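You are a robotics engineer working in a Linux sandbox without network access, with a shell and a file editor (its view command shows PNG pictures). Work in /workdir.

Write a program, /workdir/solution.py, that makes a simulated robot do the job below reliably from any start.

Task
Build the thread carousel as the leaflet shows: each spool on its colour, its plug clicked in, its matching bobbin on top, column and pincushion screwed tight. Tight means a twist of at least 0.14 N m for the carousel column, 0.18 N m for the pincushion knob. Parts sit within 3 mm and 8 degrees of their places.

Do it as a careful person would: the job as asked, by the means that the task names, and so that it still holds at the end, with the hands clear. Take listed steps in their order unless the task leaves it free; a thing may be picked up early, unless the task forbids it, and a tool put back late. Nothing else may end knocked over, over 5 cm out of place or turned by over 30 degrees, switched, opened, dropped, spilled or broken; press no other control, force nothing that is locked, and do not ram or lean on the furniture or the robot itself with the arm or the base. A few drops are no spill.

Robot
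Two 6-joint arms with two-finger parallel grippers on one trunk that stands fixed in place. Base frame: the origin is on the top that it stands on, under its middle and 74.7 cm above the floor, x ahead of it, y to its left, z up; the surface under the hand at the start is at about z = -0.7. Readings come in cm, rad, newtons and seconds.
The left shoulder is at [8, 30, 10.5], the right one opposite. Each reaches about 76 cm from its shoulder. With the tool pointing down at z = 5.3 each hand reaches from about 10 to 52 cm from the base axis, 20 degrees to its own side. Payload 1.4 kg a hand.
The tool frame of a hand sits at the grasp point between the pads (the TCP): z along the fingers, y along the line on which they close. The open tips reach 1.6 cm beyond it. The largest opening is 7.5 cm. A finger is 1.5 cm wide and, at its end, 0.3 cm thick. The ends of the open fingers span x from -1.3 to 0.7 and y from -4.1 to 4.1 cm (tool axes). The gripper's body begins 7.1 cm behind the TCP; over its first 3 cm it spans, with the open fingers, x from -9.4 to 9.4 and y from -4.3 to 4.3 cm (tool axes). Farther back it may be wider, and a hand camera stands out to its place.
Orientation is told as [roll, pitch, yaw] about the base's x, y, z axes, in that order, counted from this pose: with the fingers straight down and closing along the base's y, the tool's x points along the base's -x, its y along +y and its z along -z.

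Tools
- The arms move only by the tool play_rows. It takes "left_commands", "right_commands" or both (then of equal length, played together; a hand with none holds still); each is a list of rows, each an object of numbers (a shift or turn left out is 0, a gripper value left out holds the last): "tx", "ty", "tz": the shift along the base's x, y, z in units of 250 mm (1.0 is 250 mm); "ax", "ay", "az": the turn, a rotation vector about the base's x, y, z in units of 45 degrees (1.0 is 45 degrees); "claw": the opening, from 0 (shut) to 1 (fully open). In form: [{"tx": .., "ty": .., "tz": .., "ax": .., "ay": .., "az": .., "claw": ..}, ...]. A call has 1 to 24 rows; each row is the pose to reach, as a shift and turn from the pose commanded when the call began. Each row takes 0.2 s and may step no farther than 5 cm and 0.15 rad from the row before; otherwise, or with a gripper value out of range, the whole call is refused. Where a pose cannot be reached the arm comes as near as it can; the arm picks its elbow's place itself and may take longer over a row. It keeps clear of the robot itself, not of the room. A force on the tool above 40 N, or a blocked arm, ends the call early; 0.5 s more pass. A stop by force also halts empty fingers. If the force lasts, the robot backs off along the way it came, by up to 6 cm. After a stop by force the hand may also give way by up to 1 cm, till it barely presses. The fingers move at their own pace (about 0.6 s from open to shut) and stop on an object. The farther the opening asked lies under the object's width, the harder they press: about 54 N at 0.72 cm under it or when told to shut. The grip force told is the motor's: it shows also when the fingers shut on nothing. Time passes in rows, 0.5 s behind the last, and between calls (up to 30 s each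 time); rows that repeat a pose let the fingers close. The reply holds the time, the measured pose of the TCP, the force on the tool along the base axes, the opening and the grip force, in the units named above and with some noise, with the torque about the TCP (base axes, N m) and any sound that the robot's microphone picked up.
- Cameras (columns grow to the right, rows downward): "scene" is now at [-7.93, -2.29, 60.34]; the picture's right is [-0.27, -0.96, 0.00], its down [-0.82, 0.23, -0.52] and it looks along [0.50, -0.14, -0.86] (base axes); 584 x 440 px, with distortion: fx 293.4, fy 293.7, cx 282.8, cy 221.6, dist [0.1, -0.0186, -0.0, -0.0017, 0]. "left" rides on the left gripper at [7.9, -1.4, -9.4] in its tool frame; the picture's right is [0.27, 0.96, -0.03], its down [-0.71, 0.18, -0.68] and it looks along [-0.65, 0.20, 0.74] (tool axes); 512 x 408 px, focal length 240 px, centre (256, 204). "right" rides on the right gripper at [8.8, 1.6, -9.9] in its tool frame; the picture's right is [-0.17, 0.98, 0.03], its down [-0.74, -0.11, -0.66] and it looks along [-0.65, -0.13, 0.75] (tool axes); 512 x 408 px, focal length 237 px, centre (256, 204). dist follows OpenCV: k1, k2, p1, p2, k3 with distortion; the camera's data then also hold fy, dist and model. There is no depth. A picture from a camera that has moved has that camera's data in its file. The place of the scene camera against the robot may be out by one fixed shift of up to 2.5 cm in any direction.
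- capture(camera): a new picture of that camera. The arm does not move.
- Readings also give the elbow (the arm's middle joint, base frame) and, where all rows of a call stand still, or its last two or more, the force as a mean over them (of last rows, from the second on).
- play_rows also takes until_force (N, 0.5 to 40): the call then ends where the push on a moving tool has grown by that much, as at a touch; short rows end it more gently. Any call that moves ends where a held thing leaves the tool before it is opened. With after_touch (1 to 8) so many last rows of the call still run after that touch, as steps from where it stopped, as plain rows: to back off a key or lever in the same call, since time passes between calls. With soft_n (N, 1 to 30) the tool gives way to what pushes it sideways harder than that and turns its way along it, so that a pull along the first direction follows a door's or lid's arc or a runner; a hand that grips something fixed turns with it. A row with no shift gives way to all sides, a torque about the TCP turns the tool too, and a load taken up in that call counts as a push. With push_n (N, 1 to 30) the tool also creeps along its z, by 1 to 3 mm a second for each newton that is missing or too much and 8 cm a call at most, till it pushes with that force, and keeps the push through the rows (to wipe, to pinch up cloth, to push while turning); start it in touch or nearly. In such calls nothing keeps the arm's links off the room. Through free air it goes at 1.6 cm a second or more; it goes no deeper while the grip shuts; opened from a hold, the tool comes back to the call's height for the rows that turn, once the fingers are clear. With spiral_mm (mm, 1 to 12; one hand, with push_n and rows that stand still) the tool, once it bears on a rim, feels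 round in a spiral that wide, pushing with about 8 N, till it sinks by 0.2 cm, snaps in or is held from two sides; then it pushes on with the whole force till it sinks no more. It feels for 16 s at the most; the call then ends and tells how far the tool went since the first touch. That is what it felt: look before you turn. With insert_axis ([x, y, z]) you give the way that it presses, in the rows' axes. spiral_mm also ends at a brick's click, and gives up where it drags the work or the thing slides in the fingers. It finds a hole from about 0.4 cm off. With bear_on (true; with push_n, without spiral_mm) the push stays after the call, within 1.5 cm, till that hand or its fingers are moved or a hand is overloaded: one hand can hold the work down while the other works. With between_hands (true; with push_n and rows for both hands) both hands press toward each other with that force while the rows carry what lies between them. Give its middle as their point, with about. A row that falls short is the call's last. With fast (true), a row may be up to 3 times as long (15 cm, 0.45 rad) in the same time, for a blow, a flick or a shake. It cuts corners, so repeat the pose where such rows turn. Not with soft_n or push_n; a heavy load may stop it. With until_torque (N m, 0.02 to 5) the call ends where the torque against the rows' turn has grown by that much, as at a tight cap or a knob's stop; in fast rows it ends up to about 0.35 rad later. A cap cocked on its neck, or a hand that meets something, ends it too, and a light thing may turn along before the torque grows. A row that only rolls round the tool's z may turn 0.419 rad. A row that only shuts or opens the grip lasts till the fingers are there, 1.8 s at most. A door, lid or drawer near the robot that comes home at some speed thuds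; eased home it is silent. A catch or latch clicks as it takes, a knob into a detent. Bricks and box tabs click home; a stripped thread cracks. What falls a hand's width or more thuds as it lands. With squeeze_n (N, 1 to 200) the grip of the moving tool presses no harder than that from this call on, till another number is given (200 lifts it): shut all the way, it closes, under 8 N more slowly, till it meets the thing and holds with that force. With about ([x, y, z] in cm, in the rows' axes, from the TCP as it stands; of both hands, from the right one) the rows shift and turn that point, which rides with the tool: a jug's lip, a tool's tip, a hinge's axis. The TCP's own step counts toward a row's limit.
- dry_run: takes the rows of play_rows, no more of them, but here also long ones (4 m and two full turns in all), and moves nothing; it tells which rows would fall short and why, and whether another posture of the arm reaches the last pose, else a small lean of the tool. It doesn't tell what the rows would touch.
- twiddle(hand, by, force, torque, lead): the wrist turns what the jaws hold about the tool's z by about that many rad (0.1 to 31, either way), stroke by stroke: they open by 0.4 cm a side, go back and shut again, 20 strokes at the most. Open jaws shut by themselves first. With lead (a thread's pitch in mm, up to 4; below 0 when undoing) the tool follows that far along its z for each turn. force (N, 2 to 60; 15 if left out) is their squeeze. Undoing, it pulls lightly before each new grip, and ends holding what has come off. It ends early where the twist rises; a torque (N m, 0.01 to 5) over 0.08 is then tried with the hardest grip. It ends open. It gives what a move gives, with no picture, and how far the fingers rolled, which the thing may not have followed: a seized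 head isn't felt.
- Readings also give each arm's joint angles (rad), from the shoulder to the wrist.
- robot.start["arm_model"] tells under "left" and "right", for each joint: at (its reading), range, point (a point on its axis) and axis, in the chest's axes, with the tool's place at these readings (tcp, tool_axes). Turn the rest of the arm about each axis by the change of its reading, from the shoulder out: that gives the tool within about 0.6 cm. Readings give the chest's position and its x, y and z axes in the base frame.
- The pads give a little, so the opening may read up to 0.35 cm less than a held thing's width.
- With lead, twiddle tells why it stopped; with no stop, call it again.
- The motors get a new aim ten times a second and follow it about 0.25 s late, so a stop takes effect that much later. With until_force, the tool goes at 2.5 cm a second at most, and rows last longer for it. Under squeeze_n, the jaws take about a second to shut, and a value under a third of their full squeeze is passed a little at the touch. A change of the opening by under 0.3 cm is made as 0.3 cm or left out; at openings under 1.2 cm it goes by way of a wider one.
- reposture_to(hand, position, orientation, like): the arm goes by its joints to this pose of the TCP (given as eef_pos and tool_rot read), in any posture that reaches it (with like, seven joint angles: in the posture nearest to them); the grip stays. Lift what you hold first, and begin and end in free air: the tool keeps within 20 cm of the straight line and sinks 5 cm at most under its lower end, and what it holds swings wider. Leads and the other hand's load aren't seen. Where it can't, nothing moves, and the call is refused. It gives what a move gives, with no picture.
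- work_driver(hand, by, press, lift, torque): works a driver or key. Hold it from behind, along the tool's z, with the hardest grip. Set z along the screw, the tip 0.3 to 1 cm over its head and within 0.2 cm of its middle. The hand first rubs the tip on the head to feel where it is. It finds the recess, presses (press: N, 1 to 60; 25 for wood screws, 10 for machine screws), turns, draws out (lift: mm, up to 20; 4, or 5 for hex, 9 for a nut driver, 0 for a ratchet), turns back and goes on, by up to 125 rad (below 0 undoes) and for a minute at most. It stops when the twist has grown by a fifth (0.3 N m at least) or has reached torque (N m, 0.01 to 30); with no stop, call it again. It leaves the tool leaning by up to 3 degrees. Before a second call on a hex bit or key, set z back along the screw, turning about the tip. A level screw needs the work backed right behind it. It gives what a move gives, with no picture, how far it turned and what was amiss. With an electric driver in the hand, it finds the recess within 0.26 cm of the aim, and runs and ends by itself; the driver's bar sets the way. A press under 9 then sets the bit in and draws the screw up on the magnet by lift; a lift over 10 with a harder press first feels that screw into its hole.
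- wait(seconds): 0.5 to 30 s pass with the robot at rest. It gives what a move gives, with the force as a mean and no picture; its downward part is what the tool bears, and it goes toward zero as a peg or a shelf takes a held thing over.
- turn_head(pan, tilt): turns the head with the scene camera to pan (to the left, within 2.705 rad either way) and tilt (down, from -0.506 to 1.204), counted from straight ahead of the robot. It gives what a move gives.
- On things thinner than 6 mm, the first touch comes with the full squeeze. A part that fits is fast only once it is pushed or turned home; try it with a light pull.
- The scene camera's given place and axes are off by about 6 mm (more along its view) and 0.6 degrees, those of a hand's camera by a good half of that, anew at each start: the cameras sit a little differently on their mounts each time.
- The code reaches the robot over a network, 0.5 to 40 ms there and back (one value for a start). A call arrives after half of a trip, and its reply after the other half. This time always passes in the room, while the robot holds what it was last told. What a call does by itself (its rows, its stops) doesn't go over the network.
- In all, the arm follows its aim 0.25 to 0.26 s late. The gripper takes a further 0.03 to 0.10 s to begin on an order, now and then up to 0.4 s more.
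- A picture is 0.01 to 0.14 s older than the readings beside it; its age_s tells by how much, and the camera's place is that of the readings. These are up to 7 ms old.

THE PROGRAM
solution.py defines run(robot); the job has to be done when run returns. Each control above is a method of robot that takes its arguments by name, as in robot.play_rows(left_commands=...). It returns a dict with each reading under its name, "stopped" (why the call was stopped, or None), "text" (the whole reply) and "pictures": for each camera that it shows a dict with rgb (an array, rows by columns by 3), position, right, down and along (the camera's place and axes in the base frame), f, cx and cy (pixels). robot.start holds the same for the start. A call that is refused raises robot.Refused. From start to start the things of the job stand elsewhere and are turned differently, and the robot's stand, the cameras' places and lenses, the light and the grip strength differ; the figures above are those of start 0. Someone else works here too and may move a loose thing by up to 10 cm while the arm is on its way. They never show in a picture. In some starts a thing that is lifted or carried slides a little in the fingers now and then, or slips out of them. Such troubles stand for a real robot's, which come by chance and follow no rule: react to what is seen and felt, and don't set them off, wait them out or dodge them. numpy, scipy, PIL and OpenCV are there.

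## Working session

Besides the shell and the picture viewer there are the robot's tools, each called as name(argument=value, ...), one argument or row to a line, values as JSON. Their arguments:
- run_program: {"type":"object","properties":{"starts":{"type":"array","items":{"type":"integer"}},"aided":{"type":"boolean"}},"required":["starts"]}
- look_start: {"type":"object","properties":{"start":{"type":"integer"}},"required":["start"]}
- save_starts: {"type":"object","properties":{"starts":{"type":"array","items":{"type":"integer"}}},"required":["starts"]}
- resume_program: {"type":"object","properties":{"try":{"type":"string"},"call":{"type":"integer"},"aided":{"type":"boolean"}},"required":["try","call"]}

Start 0 reads:
clock: 0.0
left_eef_pos: [39.72, 29.44, 10.97]
left_tool_rot: [-0.01, 0.01, 0.002]
left_ft_force: [0.2, -0.8, -0.5]
left_moment: [-0.01, -0.02, -0.02]
left_finger_gap: 7.5
left_gripper_force: 0.1
left_joint angles: [0.01, 0.436, 0.0, 1.354, 1.36, 1.56, 0.012]
left_elbow: [19.09, 29.9, 34.41]
right_eef_pos: [39.83, -29.46, 11.94]
right_tool_rot: [0.012, 0.021, -0.005]
right_ft_force: [-1.3, -0.2, 0.0]
right_moment: [0.06, -0.02, -0.03]
right_finger_gap: 7.5
right_gripper_force: 0.1
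right_joint angles: [0.009, 0.456, 0.0, 1.292, 1.417, 1.559, 0.014]
right_elbow: [19.59, -29.89, 34.2]
chest position: [0.0, 0.0, 10.51]
chest axes: [[1.0, 0.0, 0.0], [0.0, 1.0, 0.0], [0.0, 0.0, 1.0]]
head pan, tilt: [-0.276, 1.028]
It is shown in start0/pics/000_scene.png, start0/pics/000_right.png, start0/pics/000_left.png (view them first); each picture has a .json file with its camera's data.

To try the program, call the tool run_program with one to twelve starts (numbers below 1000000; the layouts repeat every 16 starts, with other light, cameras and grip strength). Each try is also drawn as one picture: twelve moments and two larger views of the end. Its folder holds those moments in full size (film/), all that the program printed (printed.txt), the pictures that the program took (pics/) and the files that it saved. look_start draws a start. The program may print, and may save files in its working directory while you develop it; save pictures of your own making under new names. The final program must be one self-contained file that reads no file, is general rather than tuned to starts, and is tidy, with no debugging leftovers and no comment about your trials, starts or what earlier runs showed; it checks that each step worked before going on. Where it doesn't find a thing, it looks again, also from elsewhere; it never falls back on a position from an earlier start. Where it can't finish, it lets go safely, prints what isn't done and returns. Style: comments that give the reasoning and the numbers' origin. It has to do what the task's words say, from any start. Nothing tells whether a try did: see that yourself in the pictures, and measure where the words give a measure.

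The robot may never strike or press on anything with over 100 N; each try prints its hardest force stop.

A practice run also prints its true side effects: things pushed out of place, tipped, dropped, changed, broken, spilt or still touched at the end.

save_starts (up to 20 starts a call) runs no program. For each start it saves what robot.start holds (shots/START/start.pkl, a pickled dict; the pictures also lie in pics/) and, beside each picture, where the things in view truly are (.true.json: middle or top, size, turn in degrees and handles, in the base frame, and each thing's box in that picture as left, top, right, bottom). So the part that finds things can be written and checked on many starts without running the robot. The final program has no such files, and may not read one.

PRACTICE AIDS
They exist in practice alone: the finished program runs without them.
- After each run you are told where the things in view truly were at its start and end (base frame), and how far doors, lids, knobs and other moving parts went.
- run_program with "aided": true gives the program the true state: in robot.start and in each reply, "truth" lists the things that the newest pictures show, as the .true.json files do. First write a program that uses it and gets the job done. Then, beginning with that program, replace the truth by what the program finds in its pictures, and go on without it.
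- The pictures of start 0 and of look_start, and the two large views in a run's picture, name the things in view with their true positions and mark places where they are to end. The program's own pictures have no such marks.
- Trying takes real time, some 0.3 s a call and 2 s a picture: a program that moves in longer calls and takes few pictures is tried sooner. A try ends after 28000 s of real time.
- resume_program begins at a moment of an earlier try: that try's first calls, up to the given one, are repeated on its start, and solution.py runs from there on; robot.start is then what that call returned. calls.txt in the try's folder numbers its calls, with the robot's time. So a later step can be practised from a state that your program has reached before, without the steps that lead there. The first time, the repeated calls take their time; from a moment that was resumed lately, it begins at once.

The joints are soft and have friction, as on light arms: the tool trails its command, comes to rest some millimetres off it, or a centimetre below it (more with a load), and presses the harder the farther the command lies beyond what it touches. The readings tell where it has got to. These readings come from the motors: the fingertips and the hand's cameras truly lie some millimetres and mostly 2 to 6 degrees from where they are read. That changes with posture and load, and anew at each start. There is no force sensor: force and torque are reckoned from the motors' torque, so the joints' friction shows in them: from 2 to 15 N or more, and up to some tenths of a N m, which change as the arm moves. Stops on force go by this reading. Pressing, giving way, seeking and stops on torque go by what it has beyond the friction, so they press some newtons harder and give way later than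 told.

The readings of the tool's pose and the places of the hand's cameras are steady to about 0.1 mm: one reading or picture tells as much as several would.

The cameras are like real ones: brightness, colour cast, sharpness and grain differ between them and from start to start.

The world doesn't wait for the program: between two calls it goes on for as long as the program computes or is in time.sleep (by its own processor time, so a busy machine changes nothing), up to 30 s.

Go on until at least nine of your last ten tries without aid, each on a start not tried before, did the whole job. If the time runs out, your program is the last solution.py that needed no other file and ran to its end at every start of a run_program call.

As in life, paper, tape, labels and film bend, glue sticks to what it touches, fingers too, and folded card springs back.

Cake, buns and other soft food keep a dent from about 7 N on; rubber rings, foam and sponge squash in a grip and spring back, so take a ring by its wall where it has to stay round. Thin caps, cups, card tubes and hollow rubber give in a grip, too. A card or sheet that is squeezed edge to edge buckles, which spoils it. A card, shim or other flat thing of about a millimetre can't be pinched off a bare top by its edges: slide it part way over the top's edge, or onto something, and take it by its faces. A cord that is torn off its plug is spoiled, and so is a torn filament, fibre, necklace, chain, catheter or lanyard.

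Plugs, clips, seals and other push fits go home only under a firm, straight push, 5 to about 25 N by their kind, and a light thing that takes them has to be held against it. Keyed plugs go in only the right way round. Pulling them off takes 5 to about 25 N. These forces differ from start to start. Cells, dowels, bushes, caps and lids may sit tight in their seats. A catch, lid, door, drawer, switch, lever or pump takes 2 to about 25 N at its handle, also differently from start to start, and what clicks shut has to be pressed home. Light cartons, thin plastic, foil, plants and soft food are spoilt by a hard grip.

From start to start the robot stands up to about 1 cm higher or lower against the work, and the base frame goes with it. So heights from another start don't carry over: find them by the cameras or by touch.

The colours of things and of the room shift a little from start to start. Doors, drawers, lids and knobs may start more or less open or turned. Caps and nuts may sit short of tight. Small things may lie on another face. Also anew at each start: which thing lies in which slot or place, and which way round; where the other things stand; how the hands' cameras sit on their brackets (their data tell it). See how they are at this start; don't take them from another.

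```bash
cd /workdir && ls -laR . | head -50 && cat start0/pics/*.json; nproc; free -g; python3 -c "import cv2, scipy, numpy; print(cv2.__version__, scipy.__version__, numpy.__version__)"
```

```text
.:
total 16
drwxr-xr-x  4 agent agent 4096 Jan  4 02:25 .
drwxr-xr-x 22 root  root  4096 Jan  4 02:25 ..
drwxr-xr-x  2 agent agent 4096 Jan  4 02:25 pics
drwxr-xr-x  3 agent agent 4096 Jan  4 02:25 start0

./pics:
total 8
drwxr-xr-x 2 agent agent 4096 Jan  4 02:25 .
drwxr-xr-x 4 agent agent 4096 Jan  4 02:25 ..

./start0:
total 12
drwxr-xr-x 3 agent agent 4096 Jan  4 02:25 .
drwxr-xr-x 4 agent agent 4096 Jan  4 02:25 ..
drwxr-xr-x 2 agent agent 4096 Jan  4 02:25 pics

./start0/pics:
total 924
drwxr-xr-x 2 agent agent   4096 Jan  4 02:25 .
drwxr-xr-x 3 agent agent   4096 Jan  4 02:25 ..
-rw-r--r-- 1 agent agent    192 Jan  1  1970 000_left.json
-rw-r--r-- 1 agent agent 228796 Jan  1  1970 000_left.png
-rw-r--r-- 1 agent agent    196 Jan  1  1970 000_right.json
-rw-r--r-- 1 agent agent 302014 Jan  1  1970 000_right.png
-rw-r--r-- 1 agent agent    269 Jan  1  1970 000_scene.json
-rw-r--r-- 1 agent agent 389964 Jan  1  1970 000_scene.png
{"position": [31.94, 28.2, 20.57], "right": [-0.2748, 0.9612, 0.0215], "down": [0.7194, 0.1907, 0.6678], "along": [0.6379, 0.199, -0.744], "f": 239.9, "cx": 256.0, "cy": 204.0, "age_s": 0.046}{"position": [31.36, -27.96, 21.94], "right": [0.1779, 0.9839, -0.0166], "down": [0.7565, -0.126, 0.6418], "along": [0.6294, -0.1267, -0.7668], "f": 237.0, "cx": 256.0, "cy": 204.0, "age_s": 0.05}{"position": [-7.93, -2.29, 60.34], "right": [-0.2726, -0.9621, 0.0], "down": [-0.8236, 0.2334, -0.5169], "along": [0.4973, -0.1409, -0.856], "f": 293.4, "cx": 282.8, "cy": 221.6, "fy": 293.7, "dist": [0.1, -0.0186, -0.0, -0.0017, 0], "model": "radial", "age_s": 0.053}2
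               total        used        free      shared  buff/cache   available
Mem:               3           0           3           0           0           3
Swap:              0           0           0
4.12.0 1.16.1 2.3.5
```

View /workdir/start0/pics/000_scene.png

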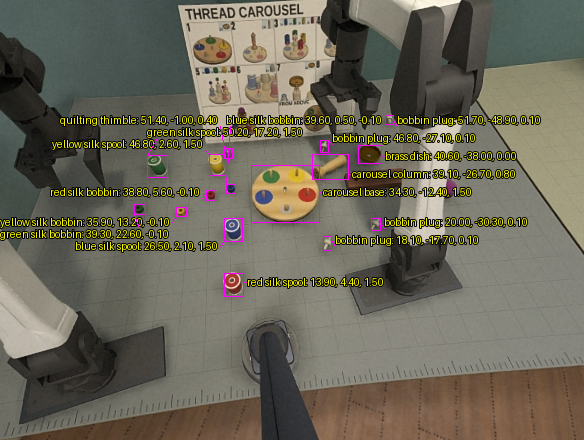

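View /workdir/start0/pics/000_right.png

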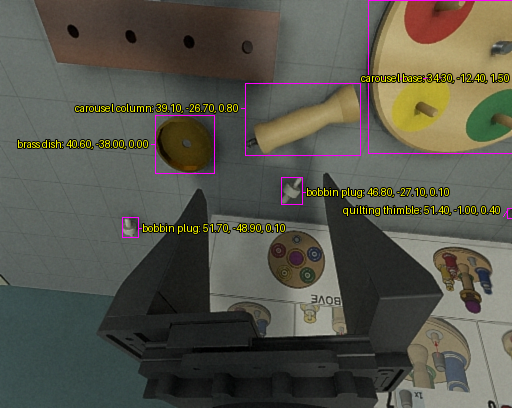

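View /workdir/start0/pics/000_left.png

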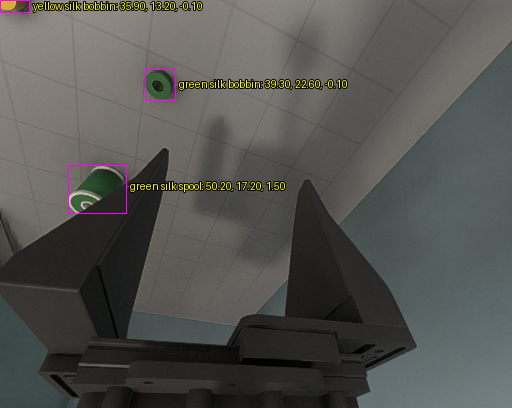

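save_starts(
  starts=[0,1,2,3,4,5,6,7,8,9,10,11,12,13,14,15],
)

```text
shots/0: start.pkl, pics/000_scene.true.json, pics/000_right.true.json, pics/000_left.true.json
shots/1: start.pkl, pics/000_scene.true.json, pics/000_right.true.json, pics/000_left.true.json
shots/2: start.pkl, pics/000_scene.true.json, pics/000_right.true.json, pics/000_left.true.json
shots/3: start.pkl, pics/000_scene.true.json, pics/000_right.true.json, pics/000_left.true.json
shots/4: start.pkl, pics/000_scene.true.json, pics/000_right.true.json, pics/000_left.true.json
shots/5: start.pkl, pics/000_scene.true.json, pics/000_right.true.json, pics/000_left.true.json
shots/6: start.pkl, pics/000_scene.true.json, pics/000_right.true.json, pics/000_left.true.json
shots/7: start.pkl, pics/000_scene.true.json, pics/000_right.true.json, pics/000_left.true.json
shots/8: start.pkl, pics/000_scene.true.json, pics/000_right.true.json, pics/000_left.true.json
shots/9: start.pkl, pics/000_scene.true.json, pics/000_right.true.json, pics/000_left.true.json
shots/10: start.pkl, pics/000_scene.true.json, pics/000_right.true.json, pics/000_left.true.json
shots/11: start.pkl, pics/000_scene.true.json, pics/000_right.true.json, pics/000_left.true.json
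shots/12: start.pkl, pics/000_scene.true.json, pics/000_right.true.json, pics/000_left.true.json
shots/13: start.pkl, pics/000_scene.true.json, pics/000_right.true.json, pics/000_left.true.json
shots/14: start.pkl, pics/000_scene.true.json, pics/000_right.true.json, pics/000_left.true.json
shots/15: start.pkl, pics/000_scene.true.json, pics/000_right.true.json, pics/000_left.true.json
```

look_start(
  start=1,
)

```text
clock: 0.0
left_eef_pos: [39.71, 29.43, 11.52]
left_tool_rot: [-0.012, 0.013, 0.005]
left_ft_force: [-0.3, -0.3, 0.0]
left_moment: [-0.04, -0.01, 0.03]
left_finger_gap: 7.5
left_gripper_force: 0.0
left_joint angles: [0.009, 0.438, 0.0, 1.33, 1.384, 1.559, 0.014]
left_elbow: [19.2, 29.91, 34.4]
right_eef_pos: [39.75, -29.48, 12.0]
right_tool_rot: [0.012, 0.028, 0.0]
right_ft_force: [0.4, 0.4, -0.3]
right_moment: [0.03, 0.0, 0.01]
right_finger_gap: 7.5
right_gripper_force: 0.1
right_joint angles: [0.009, 0.457, 0.0, 1.285, 1.428, 1.559, 0.009]
right_elbow: [19.7, -29.91, 34.21]
chest position: [-0.01, 0.02, 10.49]
chest axes: [[1.0, 0.0, 0.0], [0.0, 1.0, 0.0], [0.0, 0.0, 1.0]]
head pan, tilt: [-0.038, 0.925]
pictures: runs/002_start1/pics/000_scene.png, runs/002_start1/pics/000_right.png, runs/002_start1/pics/000_left.png
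```

```bash
cd /workdir && ls -R shots/0 runs; cat shots/0/pics/000_scene.true.json; echo; python3 -c "
import pickle
d=pickle.load(open('shots/0/start.pkl','rb'))
for k,v in d.items():
    if k=='pictures':
        for c,p in v.items(): print(c,{a:(b if a!='rgb' else b.shape) for a,b in p.items()})
    else: print(k,v)
"
```

```text
runs:
002_start1

runs/002_start1:
pics

runs/002_start1/pics:
000_left.json
000_left.png
000_right.json
000_right.png
000_scene.json
000_scene.png

shots/0:
pics
start.pkl

shots/0/pics:
000_left.json
000_left.png
000_left.true.json
000_right.json
000_right.png
000_right.true.json
000_scene.json
000_scene.png
000_scene.true.json
{"time_s": 0.0, "things": [{"name": "carousel base", "centre": [34.3, -12.4, 1.5], "size": [16.8, 16.8, 4.4], "yaw": -102.0, "tilt": 0, "foot_top_z": [-0.7, 3.7], "box": [251, 165, 319, 222]}, {"name": "red silk spool", "centre": [13.9, 4.4, 1.5], "size": [3.3, 3.3, 4.5], "yaw": -87.0, "tilt": 0, "foot_top_z": [-0.7, 3.8], "box": [224, 273, 243, 296]}, {"name": "red silk bobbin", "centre": [38.8, 5.6, -0.1], "size": [2.1, 2.1, 1.2], "yaw": 90.0, "tilt": 0, "foot_top_z": [-0.7, 0.5], "box": [206, 190, 215, 200]}, {"name": "yellow silk spool", "centre": [46.8, 2.6, 1.5], "size": [3.3, 3.3, 4.5], "yaw": 5.0, "tilt": 0, "foot_top_z": [-0.7, 3.8], "box": [209, 154, 225, 175]}, {"name": "yellow silk bobbin", "centre": [35.9, 13.2, -0.1], "size": [2.1, 2.1, 1.2], "yaw": -75.0, "tilt": 0, "foot_top_z": [-0.7, 0.5], "box": [176, 207, 186, 216]}, {"name": "green silk spool", "centre": [50.2, 17.2, 1.5], "size": [3.3, 3.3, 4.5], "yaw": 178.0, "tilt": 0, "foot_top_z": [-0.7, 3.8], "box": [147, 155, 167, 177]}, {"name": "green silk bobbin", "centre": [39.3, 22.6, -0.1], "size": [2.1, 2.1, 1.2], "yaw": 83.0, "tilt": 0, "foot_top_z":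 [-0.7, 0.5], "box": [134, 204, 145, 214]}, {"name": "blue silk spool", "centre": [26.5, 2.1, 1.5], "size": [3.3, 3.3, 4.5], "yaw": -72.0, "tilt": 0, "foot_top_z": [-0.7, 3.8], "box": [224, 218, 242, 241]}, {"name": "blue silk bobbin", "centre": [39.6, 0.5, -0.1], "size": [2.1, 2.1, 1.2], "yaw": -71.0, "tilt": 0, "foot_top_z": [-0.7, 0.5], "box": [226, 184, 235, 193]}, {"name": "quilting thimble", "centre": [51.4, -1.0, 0.4], "size": [2.0, 2.0, 2.2], "yaw": -148.0, "tilt": 0, "foot_top_z": [-0.7, 1.4], "box": [224, 148, 232, 158]}, {"name": "brass dish", "centre": [40.6, -38.0, 0.0], "size": [5.8, 5.8, 1.4], "yaw": -169.0, "tilt": 0, "foot_top_z": [-0.7, 0.7], "box": [358, 145, 381, 163]}, {"name": "bobbin plug", "centre": [46.8, -27.1, 0.1], "size": [1.8, 1.8, 3.7], "yaw": -158.0, "tilt": 96, "foot_top_z": [-1.1, 1.4], "box": [320, 140, 328, 152]}, {"name": "bobbin plug", "centre": [18.1, -17.7, 0.1], "size": [1.8, 1.8, 3.7], "yaw": -97.0, "tilt": 96, "foot_top_z": [-1.1, 1.4], "box": [323, 236, 331, 250]}, {"name": "bobbin plug", "centre": [20.0, -30.3, 0.1], "size": [1.8, 1.8, 3.7], "yaw": -177.0, "tilt": 96, "foot_top_z": [-1.1, 1.4], "box": [371, 218, 380, 230]}, {"name": "bobbin plug", "centre": [51.7, -48.9, 0.1], "size": [1.8, 1.8, 3.7], "yaw": -72.0, "tilt": 96, "foot_top_z": [-1.1, 1.4], "box": [385, 115, 393, 124]}, {"name": "carousel column", "centre": [39.1, -26.7, 0.8], "size": [3.2, 3.2, 10.3], "yaw": -71.0, "tilt": 91, "foot_top_z": [-0.8, 2.5], "box": [312, 154, 348, 179]}]}
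stopped None
text clock: 0.0
left_eef_pos: [39.72, 29.44, 10.97]
left_tool_rot: [-0.01, 0.01, 0.002]
left_ft_force: [0.2, -0.8, -0.5]
left_moment: [-0.01, -0.02, -0.02]
left_finger_gap: 7.5
left_gripper_force: 0.1
left_joint angles: [0.01, 0.436, 0.0, 1.354, 1.36, 1.56, 0.012]
left_elbow: [19.09, 29.9, 34.41]
right_eef_pos: [39.83, -29.46, 11.94]
right_tool_rot: [0.012, 0.021, -0.005]
right_ft_force: [-1.3, -0.2, 0.0]
right_moment: [0.06, -0.02, -0.03]
right_finger_gap: 7.5
right_gripper_force: 0.1
right_joint angles: [0.009, 0.456, 0.0, 1.292, 1.417, 1.559, 0.014]
right_elbow: [19.59, -29.89, 34.2]
chest position: [0.0, 0.0, 10.51]
chest axes: [[1.0, 0.0, 0.0], [0.0, 1.0, 0.0], [0.0, 0.0, 1.0]]
head pan, tilt: [-0.276, 1.028]
clock 0.0
left_eef_pos [39.72, 29.44, 10.97]
left_tool_rot [-0.01, 0.01, 0.002]
left_ft_force [0.2, -0.8, -0.5]
left_moment [-0.01, -0.02, -0.02]
left_finger_gap 7.5
left_gripper_force 0.1
left_joint angles [0.01, 0.436, 0.0, 1.354, 1.36, 1.56, 0.012]
left_elbow [19.09, 29.9, 34.41]
right_eef_pos [39.83, -29.46, 11.94]
right_tool_rot [0.012, 0.021, -0.005]
right_ft_force [-1.3, -0.2, 0.0]
right_moment [0.06, -0.02, -0.03]
right_finger_gap 7.5
right_gripper_force 0.1
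right_joint angles [0.009, 0.456, 0.0, 1.292, 1.417, 1.559, 0.014]
right_elbow [19.59, -29.89, 34.2]
chest position [0.0, 0.0, 10.51]
chest axes [[1.0, 0.0, 0.0], [0.0, 1.0, 0.0], [0.0, 0.0, 1.0]]
head pan, tilt [-0.276, 1.028]
scene {'position': array([-7.93, -2.29, 60.34]), 'right': array([-0.2726, -0.9621,  0.    ]), 'down': array([-0.8236,  0.2334, -0.5169]), 'along': array([ 0.4973, -0.1409, -0.856 ]), 'f': 293.4, 'cx': 282.8, 'cy': 221.6, 'fy': 293.7, 'dist': array([ 0.1   , -0.0186, -0.    , -0.0017,  0.    ]), 'model': 'radial', 'age_s': 0.053, 'rgb': (440, 584, 3)}
right {'position': array([ 31.36, -27.96,  21.94]), 'right': array([ 0.1779,  0.9839, -0.0166]), 'down': array([ 0.7565, -0.126 ,  0.6418]), 'along': array([ 0.6294, -0.1267, -0.7668]), 'f': 237.0, 'cx': 256.0, 'cy': 204.0, 'age_s': 0.05, 'rgb': (408, 512, 3)}
left {'position': array([31.94, 28.2 , 20.57]), 'right': array([-0.2748,  0.9612,  0.0215]), 'down': array([0.7194, 0.1907, 0.6678]), 'along': array([ 0.6379,  0.199 , -0.744 ]), 'f': 239.9, 'cx': 256.0, 'cy': 204.0, 'age_s': 0.046, 'rgb': (408, 512, 3)}
arm_model {'left': {'at': [0.00977, 0.43581, 0.0, 1.35525, 1.36014, 1.5598, 0.01222], 'range': [[-2.58309, 3.01942], [-1.53589, 2.05949], [0.0, 0.0], [0.03491, 3.05433], [-1.53589, 1.53589], [0.03491, 3.10669], [-2.05949, 2.05949]], 'point': [[6.0, 30.0, -4.09], [8.0, 29.98, 0.0], [8.0, 29.98, 0.0], [19.14, 29.87, 23.94], [44.36, 29.62, 24.44], [48.24, 29.59, 17.0], [44.26, 29.59, 13.51]], 'axis': [[0.0, 0.0, -1.0], [0.0098, 1.0, 0.0], [0.0, 0.0, 0.0], [0.0098, 1.0, 0.0], [0.0098, 1.0, 0.0], [0.9999, -0.0098, -0.0097], [0.0098, 0.0108, 0.9999]], 'slides': [False, False, False, False, False, False, False], 'tcp': [39.73, 29.44, 0.45], 'tool_axes': [[-1.0, -0.0024, 0.0098], [-0.0025, 0.9999, -0.0108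], [-0.0098, -0.0108, -0.9999]]}, 'right': {'at': [0.00855, 0.45466, 0.0, 1.29102, 1.41703, 1.5584, 0.01326], 'range': [[-2.58309, 3.01942], [-1.53589, 2.05949], [0.0, 0.0], [0.03491, 3.05433], [-1.53589, 1.53589], [0.03491, 3.10669], [-2.05949, 2.05949]], 'point': [[6.0, -30.0, -4.09], [8.0, -29.98, 0.0], [8.0, -29.98, 0.0], [19.59, -29.88, 23.72], [44.76, -29.67, 25.37], [48.56, -29.64, 17.89], [44.53, -29.63, 14.44]], 'axis': [[0.0, 0.0, 1.0], [-0.0085, 1.0, 0.0], [0.0, 0.0, 0.0], [-0.0085, 1.0, 0.0], [-0.0085, 1.0, 0.0], [-0.9997, -0.0085, 0.0211], [-0.0212, 0.0121, -0.9997]], 'slides': [False, False, False, False, False, False, False], 'tcp': [39.85, -29.45, 1.44], 'tool_axes': [[-0.9998, 0.0047, 0.0213], [0.005, 0.9999, 0.012], [-0.0212, 0.0121, -0.9997]]}}
```

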